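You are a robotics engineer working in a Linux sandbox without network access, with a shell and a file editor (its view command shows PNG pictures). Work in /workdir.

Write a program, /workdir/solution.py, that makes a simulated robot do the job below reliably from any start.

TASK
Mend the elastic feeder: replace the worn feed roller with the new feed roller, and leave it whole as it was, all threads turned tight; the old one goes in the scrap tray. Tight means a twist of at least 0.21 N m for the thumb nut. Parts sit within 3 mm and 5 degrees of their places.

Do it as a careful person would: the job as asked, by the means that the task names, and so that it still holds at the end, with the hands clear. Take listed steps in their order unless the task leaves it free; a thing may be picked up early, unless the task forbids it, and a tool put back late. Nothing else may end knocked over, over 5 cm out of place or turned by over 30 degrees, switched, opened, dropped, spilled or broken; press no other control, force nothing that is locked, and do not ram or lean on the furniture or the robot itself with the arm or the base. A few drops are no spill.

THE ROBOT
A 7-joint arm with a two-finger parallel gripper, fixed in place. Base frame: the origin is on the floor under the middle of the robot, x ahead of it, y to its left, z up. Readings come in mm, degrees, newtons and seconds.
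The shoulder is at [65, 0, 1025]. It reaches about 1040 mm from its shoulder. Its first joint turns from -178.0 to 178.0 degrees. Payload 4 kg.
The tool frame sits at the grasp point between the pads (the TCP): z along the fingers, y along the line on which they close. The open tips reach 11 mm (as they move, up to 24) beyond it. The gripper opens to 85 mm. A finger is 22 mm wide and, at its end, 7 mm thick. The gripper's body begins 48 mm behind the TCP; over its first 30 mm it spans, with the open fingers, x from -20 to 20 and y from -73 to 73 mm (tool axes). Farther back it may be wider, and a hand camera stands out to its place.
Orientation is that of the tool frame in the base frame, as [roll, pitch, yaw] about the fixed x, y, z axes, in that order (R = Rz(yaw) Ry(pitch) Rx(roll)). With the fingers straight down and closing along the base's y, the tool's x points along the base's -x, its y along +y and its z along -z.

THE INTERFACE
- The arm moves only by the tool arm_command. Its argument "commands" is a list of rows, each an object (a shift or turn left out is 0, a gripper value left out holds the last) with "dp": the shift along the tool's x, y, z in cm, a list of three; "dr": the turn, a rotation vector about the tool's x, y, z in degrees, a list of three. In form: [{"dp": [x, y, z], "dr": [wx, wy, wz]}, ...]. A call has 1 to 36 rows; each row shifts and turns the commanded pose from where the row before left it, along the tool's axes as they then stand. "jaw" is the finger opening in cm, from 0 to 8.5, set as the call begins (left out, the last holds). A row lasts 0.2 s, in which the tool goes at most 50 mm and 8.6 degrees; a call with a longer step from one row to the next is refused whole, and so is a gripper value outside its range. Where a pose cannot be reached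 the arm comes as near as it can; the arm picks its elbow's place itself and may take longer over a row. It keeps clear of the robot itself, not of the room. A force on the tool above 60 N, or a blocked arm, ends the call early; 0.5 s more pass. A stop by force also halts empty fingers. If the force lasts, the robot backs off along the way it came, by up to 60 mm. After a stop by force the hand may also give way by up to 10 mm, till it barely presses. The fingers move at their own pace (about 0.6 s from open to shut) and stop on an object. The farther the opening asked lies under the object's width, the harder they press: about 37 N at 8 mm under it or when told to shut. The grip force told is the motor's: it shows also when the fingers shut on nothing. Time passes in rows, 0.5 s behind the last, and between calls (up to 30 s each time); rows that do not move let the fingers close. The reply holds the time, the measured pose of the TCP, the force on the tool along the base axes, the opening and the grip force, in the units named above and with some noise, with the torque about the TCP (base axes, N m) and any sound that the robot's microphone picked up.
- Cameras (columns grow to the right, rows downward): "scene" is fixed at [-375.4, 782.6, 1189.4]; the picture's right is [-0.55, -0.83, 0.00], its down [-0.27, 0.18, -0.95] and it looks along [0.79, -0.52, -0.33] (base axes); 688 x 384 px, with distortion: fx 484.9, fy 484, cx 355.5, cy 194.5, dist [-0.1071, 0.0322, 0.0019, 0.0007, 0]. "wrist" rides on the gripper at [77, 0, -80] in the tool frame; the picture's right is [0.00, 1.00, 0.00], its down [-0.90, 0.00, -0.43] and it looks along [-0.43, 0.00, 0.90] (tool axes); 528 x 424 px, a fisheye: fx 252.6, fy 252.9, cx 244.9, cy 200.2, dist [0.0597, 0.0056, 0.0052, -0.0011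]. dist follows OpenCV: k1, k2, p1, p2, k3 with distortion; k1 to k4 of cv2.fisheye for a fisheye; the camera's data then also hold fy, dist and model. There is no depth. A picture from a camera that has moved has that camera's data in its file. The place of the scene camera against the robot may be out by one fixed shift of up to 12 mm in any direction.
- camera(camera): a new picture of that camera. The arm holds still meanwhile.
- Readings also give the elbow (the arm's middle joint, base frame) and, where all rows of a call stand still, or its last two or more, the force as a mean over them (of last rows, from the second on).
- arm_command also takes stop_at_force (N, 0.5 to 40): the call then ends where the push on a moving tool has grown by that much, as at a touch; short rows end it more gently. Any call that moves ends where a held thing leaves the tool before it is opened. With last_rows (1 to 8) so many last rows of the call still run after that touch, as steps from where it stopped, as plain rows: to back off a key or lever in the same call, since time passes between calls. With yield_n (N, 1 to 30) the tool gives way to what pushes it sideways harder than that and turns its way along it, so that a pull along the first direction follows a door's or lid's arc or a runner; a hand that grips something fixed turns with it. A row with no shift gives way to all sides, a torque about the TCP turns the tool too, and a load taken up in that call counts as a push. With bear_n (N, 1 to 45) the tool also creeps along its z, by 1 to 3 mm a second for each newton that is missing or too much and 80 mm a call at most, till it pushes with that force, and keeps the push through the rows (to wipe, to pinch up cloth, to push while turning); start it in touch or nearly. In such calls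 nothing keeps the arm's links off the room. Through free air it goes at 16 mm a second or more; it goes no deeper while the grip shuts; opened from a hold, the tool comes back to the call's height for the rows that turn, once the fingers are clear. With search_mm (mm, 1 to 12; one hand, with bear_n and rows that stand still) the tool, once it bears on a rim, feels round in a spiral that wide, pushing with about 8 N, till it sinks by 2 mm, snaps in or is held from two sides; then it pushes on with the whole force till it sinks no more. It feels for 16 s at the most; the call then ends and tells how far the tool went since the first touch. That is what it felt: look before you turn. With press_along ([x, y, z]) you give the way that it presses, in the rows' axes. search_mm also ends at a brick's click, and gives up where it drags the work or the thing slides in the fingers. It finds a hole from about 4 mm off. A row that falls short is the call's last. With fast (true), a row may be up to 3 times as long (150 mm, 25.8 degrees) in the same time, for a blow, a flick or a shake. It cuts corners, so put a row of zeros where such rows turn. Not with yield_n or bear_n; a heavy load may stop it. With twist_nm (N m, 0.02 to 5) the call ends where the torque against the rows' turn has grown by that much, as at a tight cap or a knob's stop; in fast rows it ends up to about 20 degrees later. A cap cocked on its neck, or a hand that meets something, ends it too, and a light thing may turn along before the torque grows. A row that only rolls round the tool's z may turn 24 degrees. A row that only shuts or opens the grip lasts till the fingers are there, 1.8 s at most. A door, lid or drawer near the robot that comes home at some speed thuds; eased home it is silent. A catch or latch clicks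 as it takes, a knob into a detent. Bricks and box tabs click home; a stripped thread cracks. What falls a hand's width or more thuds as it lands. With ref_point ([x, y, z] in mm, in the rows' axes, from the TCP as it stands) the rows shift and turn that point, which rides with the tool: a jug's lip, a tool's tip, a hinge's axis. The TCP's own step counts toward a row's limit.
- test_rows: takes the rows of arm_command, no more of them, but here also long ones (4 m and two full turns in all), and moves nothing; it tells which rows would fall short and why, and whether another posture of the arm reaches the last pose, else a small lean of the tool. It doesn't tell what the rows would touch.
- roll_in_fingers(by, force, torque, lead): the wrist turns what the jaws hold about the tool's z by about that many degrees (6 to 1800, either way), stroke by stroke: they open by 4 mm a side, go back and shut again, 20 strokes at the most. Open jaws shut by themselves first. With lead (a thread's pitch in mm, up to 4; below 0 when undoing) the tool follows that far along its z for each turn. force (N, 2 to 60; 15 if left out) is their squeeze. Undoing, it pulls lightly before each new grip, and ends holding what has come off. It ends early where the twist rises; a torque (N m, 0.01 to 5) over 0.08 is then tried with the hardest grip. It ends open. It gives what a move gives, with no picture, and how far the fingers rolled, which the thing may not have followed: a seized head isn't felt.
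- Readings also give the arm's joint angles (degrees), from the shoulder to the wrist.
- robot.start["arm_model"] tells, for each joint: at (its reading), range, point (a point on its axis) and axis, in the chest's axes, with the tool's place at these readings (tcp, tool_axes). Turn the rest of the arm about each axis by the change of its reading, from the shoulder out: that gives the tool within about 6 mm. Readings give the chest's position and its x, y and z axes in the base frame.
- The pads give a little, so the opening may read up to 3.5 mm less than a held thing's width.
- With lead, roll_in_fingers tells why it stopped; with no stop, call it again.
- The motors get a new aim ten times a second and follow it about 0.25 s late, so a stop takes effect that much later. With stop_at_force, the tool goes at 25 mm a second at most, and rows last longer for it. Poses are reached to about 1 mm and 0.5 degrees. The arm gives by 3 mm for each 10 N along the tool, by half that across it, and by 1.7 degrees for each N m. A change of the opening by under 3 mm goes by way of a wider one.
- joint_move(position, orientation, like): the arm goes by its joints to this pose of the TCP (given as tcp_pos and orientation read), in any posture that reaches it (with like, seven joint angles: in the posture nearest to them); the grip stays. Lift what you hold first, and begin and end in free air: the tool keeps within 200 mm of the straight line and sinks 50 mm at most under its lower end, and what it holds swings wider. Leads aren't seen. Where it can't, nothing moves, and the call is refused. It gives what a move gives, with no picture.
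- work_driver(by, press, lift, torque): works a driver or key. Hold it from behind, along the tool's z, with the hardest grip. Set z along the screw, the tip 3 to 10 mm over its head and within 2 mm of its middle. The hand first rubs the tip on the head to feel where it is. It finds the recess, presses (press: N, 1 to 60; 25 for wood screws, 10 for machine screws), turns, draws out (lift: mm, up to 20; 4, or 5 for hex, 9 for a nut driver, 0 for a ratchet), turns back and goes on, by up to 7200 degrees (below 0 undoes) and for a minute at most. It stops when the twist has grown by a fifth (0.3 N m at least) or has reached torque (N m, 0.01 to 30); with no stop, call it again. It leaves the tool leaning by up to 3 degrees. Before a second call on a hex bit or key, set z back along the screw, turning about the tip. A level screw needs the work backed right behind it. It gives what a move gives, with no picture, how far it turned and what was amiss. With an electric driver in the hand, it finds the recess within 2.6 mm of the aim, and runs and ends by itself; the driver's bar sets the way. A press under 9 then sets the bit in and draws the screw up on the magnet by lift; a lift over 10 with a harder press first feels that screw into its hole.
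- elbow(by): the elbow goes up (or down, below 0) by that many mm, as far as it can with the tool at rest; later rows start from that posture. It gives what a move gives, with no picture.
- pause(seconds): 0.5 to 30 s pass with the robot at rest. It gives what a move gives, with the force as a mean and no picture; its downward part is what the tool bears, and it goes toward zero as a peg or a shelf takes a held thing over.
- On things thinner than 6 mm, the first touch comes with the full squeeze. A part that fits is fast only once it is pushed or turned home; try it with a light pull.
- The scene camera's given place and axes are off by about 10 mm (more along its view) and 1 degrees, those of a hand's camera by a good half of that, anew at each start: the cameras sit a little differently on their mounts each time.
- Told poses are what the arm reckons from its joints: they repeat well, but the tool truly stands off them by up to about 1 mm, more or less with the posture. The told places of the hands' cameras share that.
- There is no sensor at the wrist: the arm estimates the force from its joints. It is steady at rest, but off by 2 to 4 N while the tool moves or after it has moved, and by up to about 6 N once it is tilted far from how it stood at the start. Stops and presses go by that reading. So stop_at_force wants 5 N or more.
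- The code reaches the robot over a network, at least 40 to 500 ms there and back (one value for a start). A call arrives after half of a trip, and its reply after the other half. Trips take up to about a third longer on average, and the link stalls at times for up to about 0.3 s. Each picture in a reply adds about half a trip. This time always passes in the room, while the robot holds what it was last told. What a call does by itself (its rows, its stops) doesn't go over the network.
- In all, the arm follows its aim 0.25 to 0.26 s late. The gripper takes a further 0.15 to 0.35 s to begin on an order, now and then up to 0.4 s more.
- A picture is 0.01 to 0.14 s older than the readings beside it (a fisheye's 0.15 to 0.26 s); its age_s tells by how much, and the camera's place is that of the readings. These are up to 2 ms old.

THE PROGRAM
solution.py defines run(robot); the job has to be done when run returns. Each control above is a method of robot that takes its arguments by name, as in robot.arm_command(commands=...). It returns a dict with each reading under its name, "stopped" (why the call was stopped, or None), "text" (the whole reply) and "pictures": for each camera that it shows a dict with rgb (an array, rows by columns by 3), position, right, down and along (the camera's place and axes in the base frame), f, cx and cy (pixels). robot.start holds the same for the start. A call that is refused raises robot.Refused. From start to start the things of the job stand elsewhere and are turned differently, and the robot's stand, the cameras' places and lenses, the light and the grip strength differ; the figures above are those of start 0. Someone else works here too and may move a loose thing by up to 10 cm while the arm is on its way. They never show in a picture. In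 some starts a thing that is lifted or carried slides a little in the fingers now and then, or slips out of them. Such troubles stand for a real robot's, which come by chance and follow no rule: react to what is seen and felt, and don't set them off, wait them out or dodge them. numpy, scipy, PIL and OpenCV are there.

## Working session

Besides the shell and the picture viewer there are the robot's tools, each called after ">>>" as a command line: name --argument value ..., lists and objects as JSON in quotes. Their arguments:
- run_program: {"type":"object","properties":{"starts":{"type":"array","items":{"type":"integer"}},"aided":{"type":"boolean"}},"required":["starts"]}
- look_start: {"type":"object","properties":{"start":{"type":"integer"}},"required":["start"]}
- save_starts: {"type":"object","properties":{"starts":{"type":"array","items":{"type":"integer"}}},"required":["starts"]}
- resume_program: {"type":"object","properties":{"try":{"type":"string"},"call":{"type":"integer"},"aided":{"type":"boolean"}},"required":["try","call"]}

Start 0 reads:
time: 0.0
tcp_pos: [54.2, 435.8, 1022.6]
orientation: [180.0, 0.0, -179.9]
wrist_force: [0.0, 0.0, 0.0]
ft_torque: [0.0, 0.0, 0.0]
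gripper_width: 85.0
grip_force: 0.1
joint angles: [90.1, 18.7, -0.7, 88.2, 0.3, 73.1, 89.2]
elbow: [65.1, 135.0, 1422.9]
chest position: [0.1, 0.2, 1024.7]
chest axes: [[1.0, 0.0004, 0.0], [-0.0004, 1.0, 0.0], [0.0, 0.0, 1.0]]
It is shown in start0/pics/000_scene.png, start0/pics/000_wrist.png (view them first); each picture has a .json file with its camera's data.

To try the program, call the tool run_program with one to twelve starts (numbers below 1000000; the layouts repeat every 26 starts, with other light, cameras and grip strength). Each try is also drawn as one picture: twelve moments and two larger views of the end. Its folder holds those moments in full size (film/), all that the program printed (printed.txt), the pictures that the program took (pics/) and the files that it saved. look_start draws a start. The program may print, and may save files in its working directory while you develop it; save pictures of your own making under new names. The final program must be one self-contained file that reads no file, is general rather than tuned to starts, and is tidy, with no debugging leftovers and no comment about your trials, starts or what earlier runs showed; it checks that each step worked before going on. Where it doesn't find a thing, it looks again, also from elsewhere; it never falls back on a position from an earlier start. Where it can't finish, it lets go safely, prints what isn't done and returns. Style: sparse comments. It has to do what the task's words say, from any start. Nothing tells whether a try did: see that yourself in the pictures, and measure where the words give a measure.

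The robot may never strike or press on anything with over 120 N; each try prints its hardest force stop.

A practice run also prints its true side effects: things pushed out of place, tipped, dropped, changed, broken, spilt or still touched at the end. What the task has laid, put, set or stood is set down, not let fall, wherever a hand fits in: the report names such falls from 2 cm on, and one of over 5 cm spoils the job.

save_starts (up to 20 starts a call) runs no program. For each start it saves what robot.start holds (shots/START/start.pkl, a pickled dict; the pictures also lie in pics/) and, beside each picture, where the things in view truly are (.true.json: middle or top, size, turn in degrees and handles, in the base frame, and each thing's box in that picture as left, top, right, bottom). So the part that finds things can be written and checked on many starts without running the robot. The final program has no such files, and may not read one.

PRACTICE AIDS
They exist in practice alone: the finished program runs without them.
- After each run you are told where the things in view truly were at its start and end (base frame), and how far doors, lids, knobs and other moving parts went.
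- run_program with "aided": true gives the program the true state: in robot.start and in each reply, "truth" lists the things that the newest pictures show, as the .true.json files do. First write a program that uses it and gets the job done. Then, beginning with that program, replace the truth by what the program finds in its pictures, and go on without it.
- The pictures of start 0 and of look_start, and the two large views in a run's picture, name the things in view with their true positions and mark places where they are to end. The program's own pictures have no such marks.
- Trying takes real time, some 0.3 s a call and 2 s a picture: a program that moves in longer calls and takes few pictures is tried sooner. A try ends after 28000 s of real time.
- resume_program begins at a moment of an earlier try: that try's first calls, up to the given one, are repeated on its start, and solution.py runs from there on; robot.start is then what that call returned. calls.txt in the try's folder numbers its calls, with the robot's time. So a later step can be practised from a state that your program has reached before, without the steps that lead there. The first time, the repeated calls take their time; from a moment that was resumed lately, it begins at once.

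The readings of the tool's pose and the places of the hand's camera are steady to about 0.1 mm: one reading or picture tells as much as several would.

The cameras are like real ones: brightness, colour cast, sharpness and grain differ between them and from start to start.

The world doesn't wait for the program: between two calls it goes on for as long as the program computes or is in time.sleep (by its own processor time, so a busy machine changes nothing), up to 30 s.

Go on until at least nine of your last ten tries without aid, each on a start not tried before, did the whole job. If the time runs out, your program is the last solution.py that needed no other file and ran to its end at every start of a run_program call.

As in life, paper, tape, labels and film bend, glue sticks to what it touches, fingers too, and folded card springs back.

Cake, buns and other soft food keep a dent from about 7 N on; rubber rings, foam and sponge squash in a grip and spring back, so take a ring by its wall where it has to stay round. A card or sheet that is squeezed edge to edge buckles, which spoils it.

```bash
cd /workdir; ls -laR . | head -50; cat start0/pics/*.json; nproc; free -g; python3 -c "import cv2, scipy, numpy; print(cv2.__version__, scipy.__version__, numpy.__version__)"; python3 --version; pip list 2>/dev/null
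```

```text
.:
total 16
drwxr-xr-x  4 agent agent 4096 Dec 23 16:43 .
drwxr-xr-x 22 root  root  4096 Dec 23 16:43 ..
drwxr-xr-x  2 agent agent 4096 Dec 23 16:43 pics
drwxr-xr-x  3 agent agent 4096 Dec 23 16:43 start0

./pics:
total 8
drwxr-xr-x 2 agent agent 4096 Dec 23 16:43 .
drwxr-xr-x 4 agent agent 4096 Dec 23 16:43 ..

./start0:
total 12
drwxr-xr-x 3 agent agent 4096 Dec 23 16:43 .
drwxr-xr-x 4 agent agent 4096 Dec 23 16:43 ..
drwxr-xr-x 2 agent agent 4096 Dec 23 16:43 pics

./start0/pics:
total 792
drwxr-xr-x 2 agent agent   4096 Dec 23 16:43 .
drwxr-xr-x 3 agent agent   4096 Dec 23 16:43 ..
-rw-r--r-- 1 agent agent    275 Jan  1  1970 000_scene.json
-rw-r--r-- 1 agent agent 482352 Jan  1  1970 000_scene.png
-rw-r--r-- 1 agent agent    268 Jan  1  1970 000_wrist.json
-rw-r--r-- 1 agent agent 309196 Jan  1  1970 000_wrist.png
{"position": [-375.4, 782.6, 1189.4], "right": [-0.5509, -0.8345, 0.0], "down": [-0.2715, 0.1792, -0.9456], "along": [0.7891, -0.521, -0.3253], "f": 484.9, "cx": 355.5, "cy": 194.5, "fy": 484.0, "dist": [-0.1071, 0.0322, 0.0019, 0.0007, 0], "model": "radial", "age_s": 0.095}{"position": [-23.3, 435.8, 1102.1], "right": [-0.0018, 1.0, 0.0014], "down": [0.9021, 0.001, 0.4315], "along": [0.4315, 0.0021, -0.9021], "f": 252.6, "cx": 244.9, "cy": 200.2, "fy": 252.9, "dist": [0.0597, 0.0056, 0.0052, -0.0011], "model": "fisheye", "age_s": 0.188}2
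               total        used        free      shared  buff/cache   available
Mem:               3           0           3           0           0           3
Swap:              0           0           0
4.12.0 1.16.1 2.3.5
Python 3.13.15
```

View /workdir/start0/pics/000_scene.png

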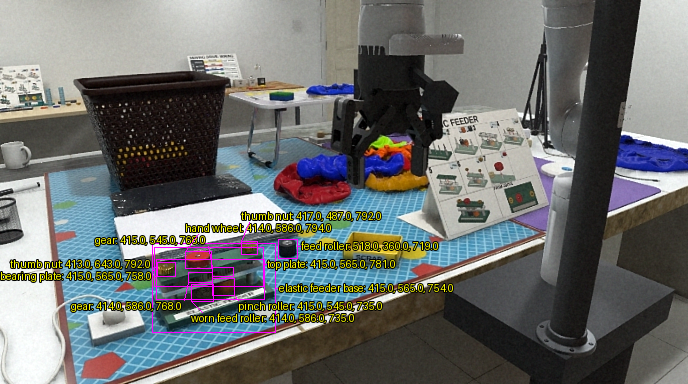

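View /workdir/start0/pics/000_wrist.png

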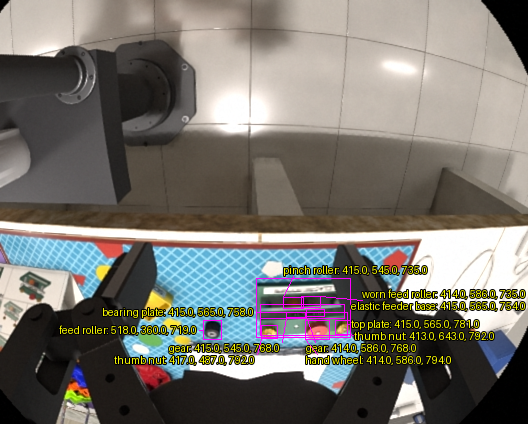

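>>> save_starts --starts '[0,1,2,3,4,5,6,7,8,9,10,11,12]'

```text
shots/0: start.pkl, pics/000_scene.true.json, pics/000_wrist.true.json
shots/1: start.pkl, pics/000_scene.true.json, pics/000_wrist.true.json
shots/2: start.pkl, pics/000_scene.true.json, pics/000_wrist.true.json
shots/3: start.pkl, pics/000_scene.true.json, pics/000_wrist.true.json
shots/4: start.pkl, pics/000_scene.true.json, pics/000_wrist.true.json
shots/5: start.pkl, pics/000_scene.true.json, pics/000_wrist.true.json
shots/6: start.pkl, pics/000_scene.true.json, pics/000_wrist.true.json
shots/7: start.pkl, pics/000_scene.true.json, pics/000_wrist.true.json
shots/8: start.pkl, pics/000_scene.true.json, pics/000_wrist.true.json
shots/9: start.pkl, pics/000_scene.true.json, pics/000_wrist.true.json
shots/10: start.pkl, pics/000_scene.true.json, pics/000_wrist.true.json
shots/11: start.pkl, pics/000_scene.true.json, pics/000_wrist.true.json
shots/12: start.pkl, pics/000_scene.true.json, pics/000_wrist.true.json
```

>>> look_start --start 1

```text
time: 0.0
tcp_pos: [385.2, -236.6, 995.5]
orientation: [180.0, 0.0, -180.0]
wrist_force: [0.0, 0.0, 0.0]
ft_torque: [0.0, 0.0, 0.0]
gripper_width: 85.3
grip_force: 0.1
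joint angles: [-20.6, 15.8, 20.2, 98.3, -5.8, 66.9, -137.6]
elbow: [167.0, -46.9, 1429.0]
chest position: [0.0, 0.0, 1024.8]
chest axes: [[1.0, 0.0, 0.0], [0.0, 1.0, 0.0], [0.0, 0.0, 1.0]]
pictures: runs/002_start1/pics/000_scene.png, runs/002_start1/pics/000_wrist.png
```

```bash
cd /workdir; cat shots/0/pics/000_scene.true.json; echo; cat shots/0/pics/000_wrist.true.json; echo; python3 -c "
import pickle
d=pickle.load(open('shots/0/start.pkl','rb'))
for k,v in d.items():
    if k=='pictures':
        for c,p in v.items():
            print(c,{a:(b if a!='rgb' else b.shape) for a,b in p.items()})
    else: print(k,v)
"; ls -R shots/0
```

```text
{"time_s": 0.0, "things": [{"name": "elastic feeder base", "centre": [415.0, 565.0, 754.0], "size": [200.0, 112.0, 101.0], "yaw": -89.0, "tilt": 0, "foot_top_z": [704.0, 805.0], "box": [152, 243, 275, 332]}, {"name": "feed roller", "centre": [518.0, 360.0, 719.0], "size": [40.0, 39.0, 30.0], "yaw": -8.0, "tilt": 0, "foot_top_z": [704.0, 734.0], "box": [278, 239, 297, 258]}, {"name": "pinch roller", "centre": [415.0, 545.0, 735.0], "size": [40.0, 39.0, 30.0], "yaw": -89.0, "tilt": 0, "foot_top_z": [720.0, 750.0], "box": [212, 278, 234, 295]}, {"name": "bearing plate", "centre": [415.0, 565.0, 758.0], "size": [190.0, 52.0, 8.0], "yaw": -89.0, "tilt": 0, "foot_top_z": [754.0, 762.0], "box": [156, 259, 264, 299]}, {"name": "gear", "centre": [414.0, 586.0, 768.0], "size": [40.0, 39.0, 12.0], "yaw": -89.0, "tilt": 0, "foot_top_z": [762.0, 774.0], "box": [188, 272, 212, 282]}, {"name": "gear", "centre": [415.0, 545.0, 768.0], "size": [40.0, 39.0, 12.0], "yaw": -81.0, "tilt": 0, "foot_top_z": [762.0, 774.0], "box": [212, 267, 233, 276]}, {"name": "top plate", "centre": [415.0, 565.0, 781.0], "size": [190.0, 52.0, 8.0], "yaw": -89.0, "tilt":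 0, "foot_top_z": [777.0, 785.0], "box": [154, 247, 263, 286]}, {"name": "hand wheel", "centre": [414.0, 586.0, 794.0], "size": [44.0, 44.0, 18.0], "yaw": -89.0, "tilt": 0, "foot_top_z": [785.0, 803.0], "box": [185, 251, 211, 268]}, {"name": "thumb nut", "centre": [413.0, 643.0, 792.0], "size": [30.0, 30.0, 15.0], "yaw": -89.0, "tilt": 0, "foot_top_z": [785.0, 800.0], "box": [157, 262, 175, 276]}, {"name": "thumb nut", "centre": [417.0, 487.0, 792.0], "size": [30.0, 30.0, 15.0], "yaw": -89.0, "tilt": 0, "foot_top_z": [785.0, 800.0], "box": [241, 241, 257, 254]}, {"name": "worn feed roller", "centre": [414.0, 586.0, 735.0], "size": [40.0, 39.0, 30.0], "yaw": -89.0, "tilt": 0, "foot_top_z": [720.0, 750.0], "box": [191, 284, 213, 301]}]}
{"time_s": 0.0, "things": [{"name": "elastic feeder base", "centre": [415.0, 565.0, 754.0], "size": [200.0, 112.0, 101.0], "yaw": -89.0, "tilt": 0, "foot_top_z": [704.0, 805.0], "box": [256, 278, 350, 337]}, {"name": "feed roller", "centre": [518.0, 360.0, 719.0], "size": [40.0, 39.0, 30.0], "yaw": -8.0, "tilt": 0, "foot_top_z": [704.0, 734.0], "box": [203, 320, 221, 339]}, {"name": "pinch roller", "centre": [415.0, 545.0, 735.0], "size": [40.0, 39.0, 30.0], "yaw": -89.0, "tilt": 0, "foot_top_z": [720.0, 750.0], "box": [283, 297, 303, 308]}, {"name": "bearing plate", "centre": [415.0, 565.0, 758.0], "size": [190.0, 52.0, 8.0], "yaw": -89.0, "tilt": 0, "foot_top_z": [754.0, 762.0], "box": [260, 304, 344, 318]}, {"name": "gear", "centre": [414.0, 586.0, 768.0], "size": [40.0, 39.0, 12.0], "yaw": -89.0, "tilt": 0, "foot_top_z": [762.0, 774.0], "box": [306, 309, 324, 316]}, {"name": "gear", "centre": [415.0, 545.0, 768.0], "size": [40.0, 39.0, 12.0], "yaw": -81.0, "tilt": 0, "foot_top_z": [762.0, 774.0], "box": [286, 312, 305, 317]}, {"name": "top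 plate", "centre": [415.0, 565.0, 781.0], "size": [190.0, 52.0, 8.0], "yaw": -89.0, "tilt": 0, "foot_top_z": [777.0, 785.0], "box": [260, 312, 347, 335]}, {"name": "hand wheel", "centre": [414.0, 586.0, 794.0], "size": [44.0, 44.0, 18.0], "yaw": -89.0, "tilt": 0, "foot_top_z": [785.0, 803.0], "box": [305, 320, 329, 339]}, {"name": "thumb nut", "centre": [413.0, 643.0, 792.0], "size": [30.0, 30.0, 15.0], "yaw": -89.0, "tilt": 0, "foot_top_z": [785.0, 800.0], "box": [335, 320, 350, 334]}, {"name": "thumb nut", "centre": [417.0, 487.0, 792.0], "size": [30.0, 30.0, 15.0], "yaw": -89.0, "tilt": 0, "foot_top_z": [785.0, 800.0], "box": [261, 325, 277, 338]}, {"name": "worn feed roller", "centre": [414.0, 586.0, 735.0], "size": [40.0, 39.0, 30.0], "yaw": -89.0, "tilt": 0, "foot_top_z": [720.0, 750.0], "box": [301, 296, 320, 307]}]}
stopped None
text time: 0.0
tcp_pos: [54.2, 435.8, 1022.6]
orientation: [180.0, 0.0, -179.9]
wrist_force: [0.0, 0.0, 0.0]
ft_torque: [0.0, 0.0, 0.0]
gripper_width: 85.0
grip_force: 0.1
joint angles: [90.1, 18.7, -0.7, 88.2, 0.3, 73.1, 89.2]
elbow: [65.1, 135.0, 1422.9]
chest position: [0.1, 0.2, 1024.7]
chest axes: [[1.0, 0.0004, 0.0], [-0.0004, 1.0, 0.0], [0.0, 0.0, 1.0]]
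time 0.0
tcp_pos [54.2, 435.8, 1022.6]
orientation [180.0, 0.0, -179.9]
wrist_force [0.0, 0.0, 0.0]
ft_torque [0.0, 0.0, 0.0]
gripper_width 85.0
grip_force 0.1
joint angles [90.1, 18.7, -0.7, 88.2, 0.3, 73.1, 89.2]
elbow [65.1, 135.0, 1422.9]
chest position [0.1, 0.2, 1024.7]
chest axes [[1.0, 0.0004, 0.0], [-0.0004, 1.0, 0.0], [0.0, 0.0, 1.0]]
scene {'position': array([-375.4,  782.6, 1189.4]), 'right': array([-0.5509, -0.8345,  0.    ]), 'down': array([-0.2715,  0.1792, -0.9456]), 'along': array([ 0.7891, -0.521 , -0.3253]), 'f': 484.9, 'cx': 355.5, 'cy': 194.5, 'fy': 484.0, 'dist': array([-0.1071,  0.0322,  0.0019,  0.0007,  0.    ]), 'model': 'radial', 'age_s': 0.095, 'rgb': (384, 688, 3)}
wrist {'position': array([ -23.3,  435.8, 1102.1]), 'right': array([-0.0018,  1.    ,  0.0014]), 'down': array([0.9021, 0.001 , 0.4315]), 'along': array([ 0.4315,  0.0021, -0.9021]), 'f': 252.6, 'cx': 244.9, 'cy': 200.2, 'fy': 252.9, 'dist': array([ 0.0597,  0.0056,  0.0052, -0.0011]), 'model': 'fisheye', 'age_s': 0.188, 'rgb': (424, 528, 3)}
arm_model {'at': [90.1, 18.71, -0.7, 88.19, 0.26, 73.08, 89.19], 'range': [[-175.0, 175.0], [-126.0, 126.0], [-175.0, 175.0], [2.0, 145.0], [-175.0, 175.0], [-117.0, 117.0], [-175.0, 175.0]], 'point': [[60.0, 0.0, -128.4], [65.4, 0.0, 0.0], [71.6, 67.5, 199.3], [65.1, 134.9, 398.6], [55.8, 334.2, 338.0], [54.2, 435.6, 307.2], [54.1, 435.7, 139.8]], 'axis': [[0.0, 0.0, 1.0], [-1.0, -0.0018, 0.0], [0.0006, -0.3208, -0.9472], [-0.9999, -0.0134, 0.0039], [0.014, -0.9567, 0.2906], [-0.9999, -0.0147, -0.0004], [-0.0004, -0.0005, 1.0]], 'slides': [False, False, False, False, False, False, False], 'tcp': [54.1, 435.7, -2.3], 'tool_axes': [[-1.0, -0.0006, -0.0004], [-0.0006, 1.0, 0.0005], [0.0004, 0.0005, -1.0]]}
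shots/0:
pics
start.pkl

shots/0/pics:
000_scene.json
000_scene.png
000_scene.true.json
000_wrist.json
000_wrist.png
000_wrist.true.json
```

View /workdir/runs/002_start1/pics/000_scene.png

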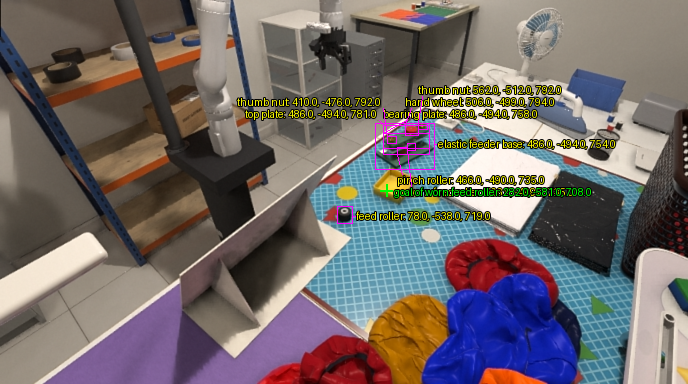

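View /workdir/runs/002_start1/pics/000_wrist.png

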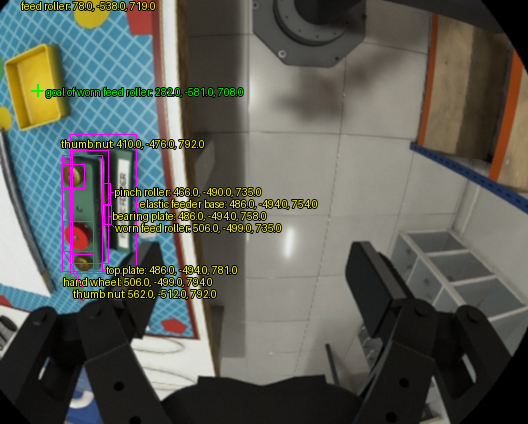

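>>> save_starts --starts '[13,14,15,16,17,18,19,20,21,22,23,24,25]'

```text
shots/13: start.pkl, pics/000_scene.true.json, pics/000_wrist.true.json
shots/14: start.pkl, pics/000_scene.true.json, pics/000_wrist.true.json
shots/15: start.pkl, pics/000_scene.true.json, pics/000_wrist.true.json
shots/16: start.pkl, pics/000_scene.true.json, pics/000_wrist.true.json
shots/17: start.pkl, pics/000_scene.true.json, pics/000_wrist.true.json
shots/18: start.pkl, pics/000_scene.true.json, pics/000_wrist.true.json
shots/19: start.pkl, pics/000_scene.true.json, pics/000_wrist.true.json
shots/20: start.pkl, pics/000_scene.true.json, pics/000_wrist.true.json
shots/21: start.pkl, pics/000_scene.true.json, pics/000_wrist.true.json
shots/22: start.pkl, pics/000_scene.true.json, pics/000_wrist.true.json
shots/23: start.pkl, pics/000_scene.true.json, pics/000_wrist.true.json
shots/24: start.pkl, pics/000_scene.true.json, pics/000_wrist.true.json
shots/25: start.pkl, pics/000_scene.true.json, pics/000_wrist.true.json
```

```bash
cd /workdir; mkdir -p dev; cat > dev/summ.py <<'E'
import pickle, json, numpy as np, cv2, glob
sc=[];wr=[]
for s in range(26):
    d=pickle.load(open(f'shots/{s}/start.pkl','rb'))
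    th={}
    for c in ('scene','wrist'):
        for t in json.load(open(f'shots/{s}/pics/000_{c}.true.json'))['things']:
            th[t['name']]=t
    print(s,'tcp',d['tcp_pos'],d['orientation'],'chest',d['chest position'],'J',d['joint angles'])
    print('    ',[(n,th[n]['centre'],th[n]['yaw']) for n in th if n in('elastic feeder base','feed roller','hand wheel') or n not in ('pinch roller','bearing plate','gear','top plate','thumb nut','worn feed roller')], 'cam',d['pictures']['scene']['position'], d['pictures']['scene']['rgb'].shape, d['pictures']['wrist']['rgb'].shape)
    for c,l in (('scene',sc),('wrist',wr)):
        im=d['pictures'][c]['rgb'][:,:,::-1].copy()
        cv2.putText(im,str(s),(5,25),0,0.8,(0,255,255),2)
        l.append(im)
for k in range(3):
    a=sc[k*9:k*9+9]; a+= [np.zeros_like(a[0])]*(9-len(a))
    cv2.imwrite(f'dev/sc{k}.png',np.vstack([np.hstack(a[i*3:i*3+3]) for i in range(3)]))
    a=wr[k*9:k*9+9]; a+= [np.zeros_like(a[0])]*(9-len(a))
    cv2.imwrite(f'dev/wr{k}.png',np.vstack([np.hstack(a[i*3:i*3+3]) for i in range(3)]))
E
python3 dev/summ.py
```

```text
0 tcp [54.2, 435.8, 1022.6] [180.0, 0.0, -179.9] chest [0.1, 0.2, 1024.7] J [90.1, 18.7, -0.7, 88.2, 0.3, 73.1, 89.2]
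     [('elastic feeder base', [415.0, 565.0, 754.0], -89.0), ('feed roller', [518.0, 360.0, 719.0], -8.0), ('hand wheel', [414.0, 586.0, 794.0], -89.0)] cam [-375.4  782.6 1189.4] (384, 688, 3) (424, 528, 3)
1 tcp [385.2, -236.6, 995.5] [180.0, 0.0, -180.0] chest [0.0, 0.0, 1024.8] J [-20.6, 15.8, 20.2, 98.3, -5.8, 66.9, -137.6]Traceback (most recent call last):
  File "/workdir/dev/summ.py", line 10, in <module>
    print('    ',[(n,th[n]['centre'],th[n]['yaw']) for n in th if n in('elastic feeder base','feed roller','hand wheel') or n not in ('pinch roller','bearing plate','gear','top plate','thumb nut','worn feed roller')], 'cam',d['pictures']['scene']['position'], d['pictures']['scene']['rgb'].shape, d['pictures']['wrist']['rgb'].shape)
                     ~~~~~^^^^^^^^^^
KeyError: 'centre'
```

```bash
cd /workdir; cat shots/1/pics/000_scene.true.json; echo; sed -i "s/th\[n\]\['centre'\],th\[n\]\['yaw'\]/th[n].get('centre',th[n]),th[n].get('yaw')/" dev/summ.py; python3 dev/summ.py
```

```text
{"time_s": 0.0, "things": [{"name": "elastic feeder base", "centre": [486.0, -494.0, 754.0], "size": [200.0, 112.0, 101.0], "yaw": 167.0, "tilt": 0, "foot_top_z": [704.0, 805.0], "box": [375, 123, 434, 169]}, {"name": "feed roller", "centre": [78.0, -538.0, 719.0], "size": [40.0, 39.0, 30.0], "yaw": -39.0, "tilt": 0, "foot_top_z": [704.0, 734.0], "box": [337, 206, 352, 223]}, {"name": "pinch roller", "centre": [466.0, -490.0, 735.0], "size": [40.0, 39.0, 30.0], "yaw": 167.0, "tilt": 0, "foot_top_z": [720.0, 750.0], "box": [397, 147, 407, 154]}, {"name": "bearing plate", "centre": [486.0, -494.0, 758.0], "size": [190.0, 52.0, 8.0], "yaw": 167.0, "tilt": 0, "foot_top_z": [754.0, 762.0], "box": [383, 133, 429, 154]}, {"name": "top plate", "centre": [486.0, -494.0, 781.0], "size":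 [190.0, 52.0, 8.0], "yaw": 167.0, "tilt": 0, "foot_top_z": [777.0, 785.0], "box": [383, 125, 429, 148]}, {"name": "hand wheel", "centre": [506.0, -499.0, 794.0], "size": [44.0, 44.0, 18.0], "yaw": 167.0, "tilt": 0, "foot_top_z": [785.0, 803.0], "box": [405, 125, 418, 135]}, {"name": "thumb nut", "centre": [562.0, -512.0, 792.0], "size": [30.0, 30.0, 15.0], "yaw": 167.0, "tilt": 0, "foot_top_z": [785.0, 800.0], "box": [418, 123, 427, 129]}, {"name": "thumb nut", "centre": [410.0, -476.0, 792.0], "size": [30.0, 30.0, 15.0], "yaw": 167.0, "tilt": 0, "foot_top_z": [785.0, 800.0], "box": [387, 136, 396, 143]}, {"name": "worn feed roller", "centre": [506.0, -499.0, 735.0], "size": [40.0, 39.0, 30.0], "yaw": 167.0, "tilt": 0, "foot_top_z": [720.0, 750.0], "box": [407, 143, 415, 150]}, {"name": "scrap", "top": [282.0, -581.0, 708.0], "size": [114.0, 94.0], "yaw": 5.0}]}
0 tcp [54.2, 435.8, 1022.6] [180.0, 0.0, -179.9] chest [0.1, 0.2, 1024.7] J [90.1, 18.7, -0.7, 88.2, 0.3, 73.1, 89.2]
     [('elastic feeder base', [415.0, 565.0, 754.0], -89.0), ('feed roller', [518.0, 360.0, 719.0], -8.0), ('hand wheel', [414.0, 586.0, 794.0], -89.0)] cam [-375.4  782.6 1189.4] (384, 688, 3) (424, 528, 3)
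1 tcp [385.2, -236.6, 995.5] [180.0, 0.0, -180.0] chest [0.0, 0.0, 1024.8] J [-20.6, 15.8, 20.2, 98.3, -5.8, 66.9, -137.6]
     [('elastic feeder base', [486.0, -494.0, 754.0], 167.0), ('feed roller', [78.0, -538.0, 719.0], -39.0), ('hand wheel', [506.0, -499.0, 794.0], 167.0), ('scrap', {'name': 'scrap', 'top': [282.0, -581.0, 708.0], 'size': [114.0, 94.0], 'yaw': 5.0}, 5.0)] cam [ -465.9 -1001.   1426. ] (384, 688, 3) (424, 528, 3)
2 tcp [316.6, -328.1, 1058.5] [180.0, 0.0, -180.0] chest [-0.0, 0.1, 1024.7] J [-51.4, 14.9, 1.0, 86.7, -0.3, 78.4, -127.6]
     [('elastic feeder base', [429.0, -402.0, 754.0], 151.0), ('feed roller', [97.0, -411.0, 719.0], 179.0), ('hand wheel', [447.0, -412.0, 794.0], 151.0), ('scrap', {'name': 'scrap', 'top': [215.0, -455.0, 708.0], 'size': [114.0, 94.0], 'yaw': 100.0}, 100.0), ('scrap tray', [215.0, -455.0, 720.0], 100.0)] cam [ -382.  -1178.1  1266.6] (384, 688, 3) (424, 528, 3)
3 tcp [362.3, 299.8, 1016.5] [180.0, 0.0, 180.0] chest [-0.0, 0.1, 1024.7] J [38.8, 18.0, -7.8, 90.6, 2.5, 71.5, 132.9]
     [('elastic feeder base', [369.0, 474.0, 754.0], 10.0), ('feed roller', [443.0, 323.0, 719.0], 25.0), ('hand wheel', [349.0, 470.0, 794.0], 10.0), ('scrap', {'name': 'scrap', 'top': [595.0, 280.0, 708.0], 'size': [114.0, 94.0], 'yaw': -120.0}, -120.0), ('scrap tray', [595.0, 280.0, 720.0], -120.0)] cam [ 815.1 -563.7 1490.6] (384, 688, 3) (424, 528, 3)
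4 tcp [455.1, -66.7, 1070.8] [180.0, 0.1, 179.9] chest [0.0, -0.0, 1024.6] J [117.7, -43.5, 79.7, 89.2, 43.2, 97.6, 145.2]
     [('elastic feeder base', [500.0, 381.0, 754.0], -26.0), ('feed roller', [670.0, 276.0, 719.0], 15.0), ('hand wheel', [481.0, 390.0, 794.0], -26.0), ('scrap', {'name': 'scrap', 'top': [757.0, 177.0, 708.0], 'size': [114.0, 94.0], 'yaw': -45.0}, -45.0)] cam [ 825.4 -591.  1534. ] (384, 688, 3) (424, 528, 3)
5 tcp [312.0, -338.6, 1055.5] [-180.0, 0.1, -179.9] chest [0.2, 0.0, 1024.9] J [-53.5, 15.8, 0.0, 86.1, -0.1, 78.1, -126.3]
     [('elastic feeder base', [522.0, -109.0, 754.0], -100.0), ('feed roller', [243.0, -239.0, 719.0], 159.0), ('hand wheel', [526.0, -89.0, 794.0], -100.0), ('scrap', {'name': 'scrap', 'top': [318.0, -332.0, 708.0], 'size': [114.0, 94.0], 'yaw': -135.0}, -135.0), ('scrap tray', [318.0, -332.0, 720.0], -135.0), ('leaflet', [70.0, -521.0, 837.0], -132.0)] cam [1569.4 -225.9 1082.4] (384, 688, 3) (424, 528, 3)
6 tcp [415.9, 197.8, 1086.8] [179.9, 0.3, 179.8] chest [-0.2, -0.1, 1024.8] J [4.9, 15.6, -32.4, 83.4, 8.4, 83.2, 142.5]
     [('elastic feeder base', [635.0, -39.0, 754.0], -145.0), ('feed roller', [532.0, -220.0, 719.0], -154.0), ('hand wheel', [652.0, -27.0, 794.0], -145.0), ('scrap', {'name': 'scrap', 'top': [292.0, -251.0, 708.0], 'size': [114.0, 94.0], 'yaw': -95.0}, -95.0)] cam [  412.4 -1496.   2102.8] (384, 688, 3) (424, 528, 3)
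7 tcp [505.3, -71.0, 1036.2] [-180.0, 0.0, 180.0] chest [-0.2, 0.1, 1024.7] J [12.6, 21.5, 32.1, 84.3, -11.5, 77.5, -159.9]
     [('elastic feeder base', [412.0, -456.0, 754.0], 178.0), ('feed roller', [255.0, -602.0, 719.0], -91.0), ('hand wheel', [432.0, -457.0, 794.0], 178.0)] cam [-727.8  171.3 1047.9] (384, 688, 3) (424, 528, 3)
8 tcp [296.4, -351.5, 1076.5] [-180.0, 0.0, 180.0] chest [0.0, -0.1, 1024.8] J [-56.0, 15.5, 0.4, 82.6, -0.1, 81.9, -123.6]
     [('elastic feeder base', [491.0, -149.0, 754.0], -157.0), ('feed roller', [313.0, -113.0, 719.0], -152.0), ('hand wheel', [510.0, -141.0, 794.0], -157.0), ('scrap', {'name': 'scrap', 'top': [318.0, -332.0, 708.0], 'size': [114.0, 94.0], 'yaw': -135.0}, -135.0), ('scrap tray', [318.0, -332.0, 720.0], -135.0), ('leaflet', [76.0, -533.0, 837.0], -129.0)] cam [ 377.8 -999.2 1508.7] (384, 688, 3) (424, 528, 3)
9 tcp [543.9, -11.2, 1008.1] [179.9, 0.1, 179.9] chest [-0.1, -0.1, 1024.9] J [-31.9, 35.3, -54.0, 79.2, 28.3, 79.5, 157.9]
     [('elastic feeder base', [555.0, -111.0, 754.0], 180.0), ('feed roller', [341.0, -192.0, 719.0], -137.0), ('hand wheel', [575.0, -112.0, 794.0], 180.0), ('scrap', {'name': 'scrap', 'top': [318.0, -332.0, 708.0], 'size': [114.0, 94.0], 'yaw': -135.0}, -135.0), ('iron plug', [785.0, 191.0, 725.0], 45.0)] cam [  280.3 -1153.7  1408.5] (384, 688, 3) (424, 528, 3)
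10 tcp [288.6, 316.6, 1026.5] [180.0, 0.0, 180.0] chest [-0.0, -0.1, 1024.7] J [49.4, 12.9, -5.7, 95.6, 1.3, 71.6, 124.7]
     [('elastic feeder base', [382.0, 512.0, 754.0], -109.0), ('feed roller', [507.0, 424.0, 719.0], -10.0), ('hand wheel', [389.0, 532.0, 794.0], -109.0), ('scrap', {'name': 'scrap', 'top': [359.0, 253.0, 708.0], 'size': [114.0, 94.0], 'yaw': 120.0}, 120.0), ('scrap tray', [359.0, 253.0, 720.0], 120.0)] cam [-129.   719.6 1443. ] (384, 688, 3) (424, 528, 3)
11 tcp [474.3, -228.6, 1062.5] [-179.9, 0.0, 180.0] chest [-0.1, 0.0, 1024.8] J [-4.0, 25.0, 40.1, 76.2, -15.8, 84.3, -137.1]
     [('elastic feeder base', [667.0, 13.0, 754.0], -151.0), ('feed roller', [489.0, -70.0, 719.0], -42.0), ('hand wheel', [685.0, 23.0, 794.0], -151.0), ('scrap', {'name': 'scrap', 'top': [539.0, -192.0, 708.0], 'size': [114.0, 94.0], 'yaw': 152.0}, 152.0), ('scrap tray', [539.0, -192.0, 720.0], 152.0)] cam [-852.4 -294.1 1311.7] (384, 688, 3) (424, 528, 3)
12 tcp [428.4, 126.7, 989.9] [180.0, 0.0, 180.0] chest [0.0, 0.2, 1024.8] J [-17.4, 21.1, -49.0, 99.4, 17.1, 67.3, 143.6]
     [('elastic feeder base', [697.0, 229.0, 754.0], -84.0), ('feed roller', [720.0, 23.0, 719.0], -40.0), ('hand wheel', [695.0, 249.0, 794.0], -84.0), ('scrap', {'name': 'scrap', 'top': [710.0, -160.0, 708.0], 'size': [114.0, 94.0], 'yaw': -90.0}, -90.0)] cam [1300.5  384.8 1372.3] (384, 688, 3) (424, 528, 3)
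13 tcp [479.7, -52.7, 994.8] [-180.0, 0.1, -180.0] chest [0.1, -0.1, 1024.8] J [42.5, 38.6, 85.2, 95.8, -38.9, 82.4, -132.7]
     [('elastic feeder base', [384.0, 357.0, 754.0], -19.0), ('feed roller', [611.0, 189.0, 719.0], 165.0), ('hand wheel', [365.0, 364.0, 794.0], -19.0), ('scrap', {'name': 'scrap', 'top': [677.0, 74.0, 708.0], 'size': [114.0, 94.0], 'yaw': 22.0}, 22.0), ('scrap tray', [677.0, 74.0, 720.0], 22.0)] cam [ 383.  1212.4 1535.5] (384, 688, 3) (424, 528, 3)
14 tcp [458.5, 31.7, 1072.0] [-179.9, 0.0, 179.9] chest [-0.0, -0.2, 1024.8] J [-44.1, 40.5, -93.3, 86.0, 40.7, 95.3, 134.1]
     [('elastic feeder base', [678.0, -82.0, 754.0], -80.0), ('feed roller', [428.0, -271.0, 719.0], -102.0), ('hand wheel', [674.0, -62.0, 794.0], -80.0), ('scrap', {'name': 'scrap', 'top': [315.0, -328.0, 708.0], 'size': [114.0, 94.0], 'yaw': 153.0}, 153.0)] cam [-664.5 -499.9 1767.8] (384, 688, 3) (424, 528, 3)
15 tcp [163.1, 391.6, 1077.8] [179.9, 0.0, 179.9] chest [0.2, 0.1, 1024.8] J [75.4, 12.9, 0.4, 85.8, -0.1, 81.2, 105.0]
     [('elastic feeder base', [490.0, 330.0, 754.0], -92.0), ('feed roller', [437.0, 148.0, 719.0], -106.0), ('hand wheel', [490.0, 351.0, 794.0], -92.0), ('scrap', {'name': 'scrap', 'top': [510.0, 40.0, 708.0], 'size': [114.0, 94.0], 'yaw': -90.0}, -90.0)] cam [1061.  -463.9 1439.1] (384, 688, 3) (424, 528, 3)
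16 tcp [459.1, -17.8, 1068.0] [-179.9, 0.0, 180.0] chest [0.0, -0.0, 1024.8] J [124.9, -44.4, 78.9, 89.8, 43.9, 98.0, 137.3]
     [('elastic feeder base', [658.0, -227.0, 754.0], -165.0), ('feed roller', [554.0, -390.0, 719.0], -110.0), ('hand wheel', [678.0, -222.0, 794.0], -165.0), ('scrap', {'name': 'scrap', 'top': [398.0, -247.0, 708.0], 'size': [114.0, 94.0], 'yaw': -52.0}, -52.0), ('scrap tray', [398.0, -247.0, 720.0], -52.0)] cam [  279.  -1800.1  1657.9] (384, 688, 3) (424, 528, 3)
17 tcp [192.9, 417.2, 1022.0] [180.0, 0.0, 180.0] chest [0.1, -0.0, 1024.9] J [71.6, 19.0, -0.7, 87.8, 0.2, 73.1, 107.6]
     [('elastic feeder base', [434.0, 247.0, 754.0], -101.0), ('feed roller', [278.0, 255.0, 719.0], 154.0), ('hand wheel', [438.0, 267.0, 794.0], -101.0), ('scrap', {'name': 'scrap', 'top': [349.0, 31.0, 708.0], 'size': [114.0, 94.0], 'yaw': -141.0}, -141.0), ('iron plug', [370.0, 690.0, 725.0], 90.0)] cam [ 757.1 -752.4 1368.8] (384, 688, 3) (424, 528, 3)
18 tcp [244.6, -389.1, 1084.9] [-180.0, 0.0, 180.0] chest [0.0, 0.2, 1024.7] J [-56.9, 16.3, 11.1, 80.2, -3.1, 83.9, -112.1]
     [('elastic feeder base', [358.0, -588.0, 754.0], -157.0), ('feed roller', [49.0, -482.0, 719.0], 43.0), ('hand wheel', [376.0, -580.0, 794.0], -157.0), ('scrap', {'name': 'scrap', 'top': [91.0, -602.0, 708.0], 'size': [114.0, 94.0], 'yaw': -10.0}, -10.0)] cam [-681.4 -146.3 1424.4] (384, 688, 3) (424, 528, 3)
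19 tcp [458.9, -290.5, 1019.2] [-179.9, 0.0, -179.9] chest [0.0, -0.2, 1024.5] J [-22.8, 27.0, 21.6, 77.5, -9.8, 77.3, -135.4]
     [('elastic feeder base', [442.0, -484.0, 754.0], -73.0), ('feed roller', [310.0, -515.0, 719.0], 98.0), ('hand wheel', [436.0, -464.0, 794.0], -73.0), ('scrap', {'name': 'scrap', 'top': [269.0, -713.0, 708.0], 'size': [114.0, 94.0], 'yaw': -8.0}, -8.0), ('poly mailer', [698.0, -320.0, 734.0], None), ('iron plug', [370.0, -60.0, 725.0], 90.0), ('banded mailer bundle', [700.0, -320.0, 718.0], 86.0)] cam [ -178.5 -1226.4  1498.4] (384, 688, 3) (424, 528, 3)
20 tcp [514.1, 180.1, 1002.2] [-180.0, 0.0, 180.0] chest [0.1, 0.0, 1024.7] J [-2.0, 31.8, -39.8, 79.2, 20.3, 76.2, 141.7]
     [('elastic feeder base', [629.0, -57.0, 754.0], -120.0), ('feed roller', [431.0, -111.0, 719.0], -90.0), ('hand wheel', [640.0, -39.0, 794.0], -120.0), ('scrap', {'name': 'scrap', 'top': [424.0, -297.0, 708.0], 'size': [114.0, 94.0], 'yaw': -135.0}, -135.0)] cam [1605.3  -79.6 1270.3] (384, 688, 3) (424, 528, 3)
21 tcp [491.9, -225.9, 1046.4] [180.0, 0.0, 180.0] chest [0.2, 0.1, 1024.6] J [-4.7, 27.3, 38.1, 75.4, -16.6, 82.8, -138.2]
     [('elastic feeder base', [672.0, -57.0, 754.0], -111.0), ('feed roller', [494.0, -135.0, 719.0], 114.0), ('hand wheel', [679.0, -37.0, 794.0], -111.0), ('scrap', {'name': 'scrap', 'top': [424.0, -297.0, 708.0], 'size': [114.0, 94.0], 'yaw': -135.0}, -135.0), ('scrap tray', [424.0, -297.0, 720.0], -135.0)] cam [-185.2 -265.8 1614.7] (384, 688, 3) (424, 528, 3)
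22 tcp [456.7, -295.8, 1006.3] [180.0, 0.0, -180.0] chest [-0.0, -0.1, 1024.9] J [-23.4, 27.6, 21.7, 78.9, -10.2, 75.3, -134.5]
     [('elastic feeder base', [177.0, -660.0, 754.0], -178.0), ('feed roller', [-11.0, -426.0, 719.0], -131.0), ('hand wheel', [197.0, -660.0, 794.0], -178.0), ('iron plug', [540.0, -570.0, 725.0], 0.0)] cam [ 1385.1 -1609.3  1176.8] (384, 688, 3) (424, 528, 3)
23 tcp [316.6, -333.5, 1041.9] [180.0, -0.1, -179.9] chest [-0.0, 0.0, 1024.8] J [-52.0, 16.0, 0.7, 88.3, -0.1, 75.6, -127.2]
     [('elastic feeder base', [657.0, 1.0, 754.0], -98.0), ('feed roller', [454.0, -198.0, 719.0], -129.0), ('hand wheel', [659.0, 21.0, 794.0], -98.0), ('scrap', {'name': 'scrap', 'top': [354.0, -368.0, 708.0], 'size': [114.0, 94.0], 'yaw': -135.0}, -135.0), ('scrap tray', [354.0, -368.0, 720.0], -135.0), ('leaflet', [133.0, -595.0, 837.0], -133.0)] cam [-460.  -544.8 1416.9] (384, 688, 3) (424, 528, 3)
24 tcp [348.6, -299.9, 1072.8] [-180.0, 0.0, -179.9] chest [-0.1, -0.0, 1024.6] J [-45.9, 14.5, 0.5, 84.5, -0.1, 80.9, -133.6]
     [('elastic feeder base', [661.0, -145.0, 754.0], -172.0), ('feed roller', [460.0, -182.0, 719.0], -105.0), ('hand wheel', [681.0, -142.0, 794.0], -172.0), ('scrap', {'name': 'scrap', 'top': [438.0, -342.0, 708.0], 'size': [114.0, 94.0], 'yaw': -63.0}, -63.0), ('scrap tray', [438.0, -342.0, 720.0], -63.0), ('leaflet', [186.0, -539.0, 837.0], -130.0)] cam [  450.4 -1121.9  1442.9] (384, 688, 3) (424, 528, 3)
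25 tcp [464.2, 282.3, 1029.6] [180.0, 0.0, -180.0] chest [0.1, -0.1, 1024.8] J [27.2, 26.8, -12.3, 75.2, 5.7, 78.5, 140.6]
     [('elastic feeder base', [542.0, 505.0, 754.0], -119.0), ('feed roller', [484.0, 98.0, 719.0], -49.0), ('hand wheel', [552.0, 523.0, 794.0], -119.0), ('scrap', {'name': 'scrap', 'top': [580.0, 260.0, 708.0], 'size': [114.0, 94.0], 'yaw': 96.0}, 96.0), ('scrap tray', [580.0, 260.0, 720.0], 96.0)] cam [-256.8  867.8 1671.2] (384, 688, 3) (424, 528, 3)
```

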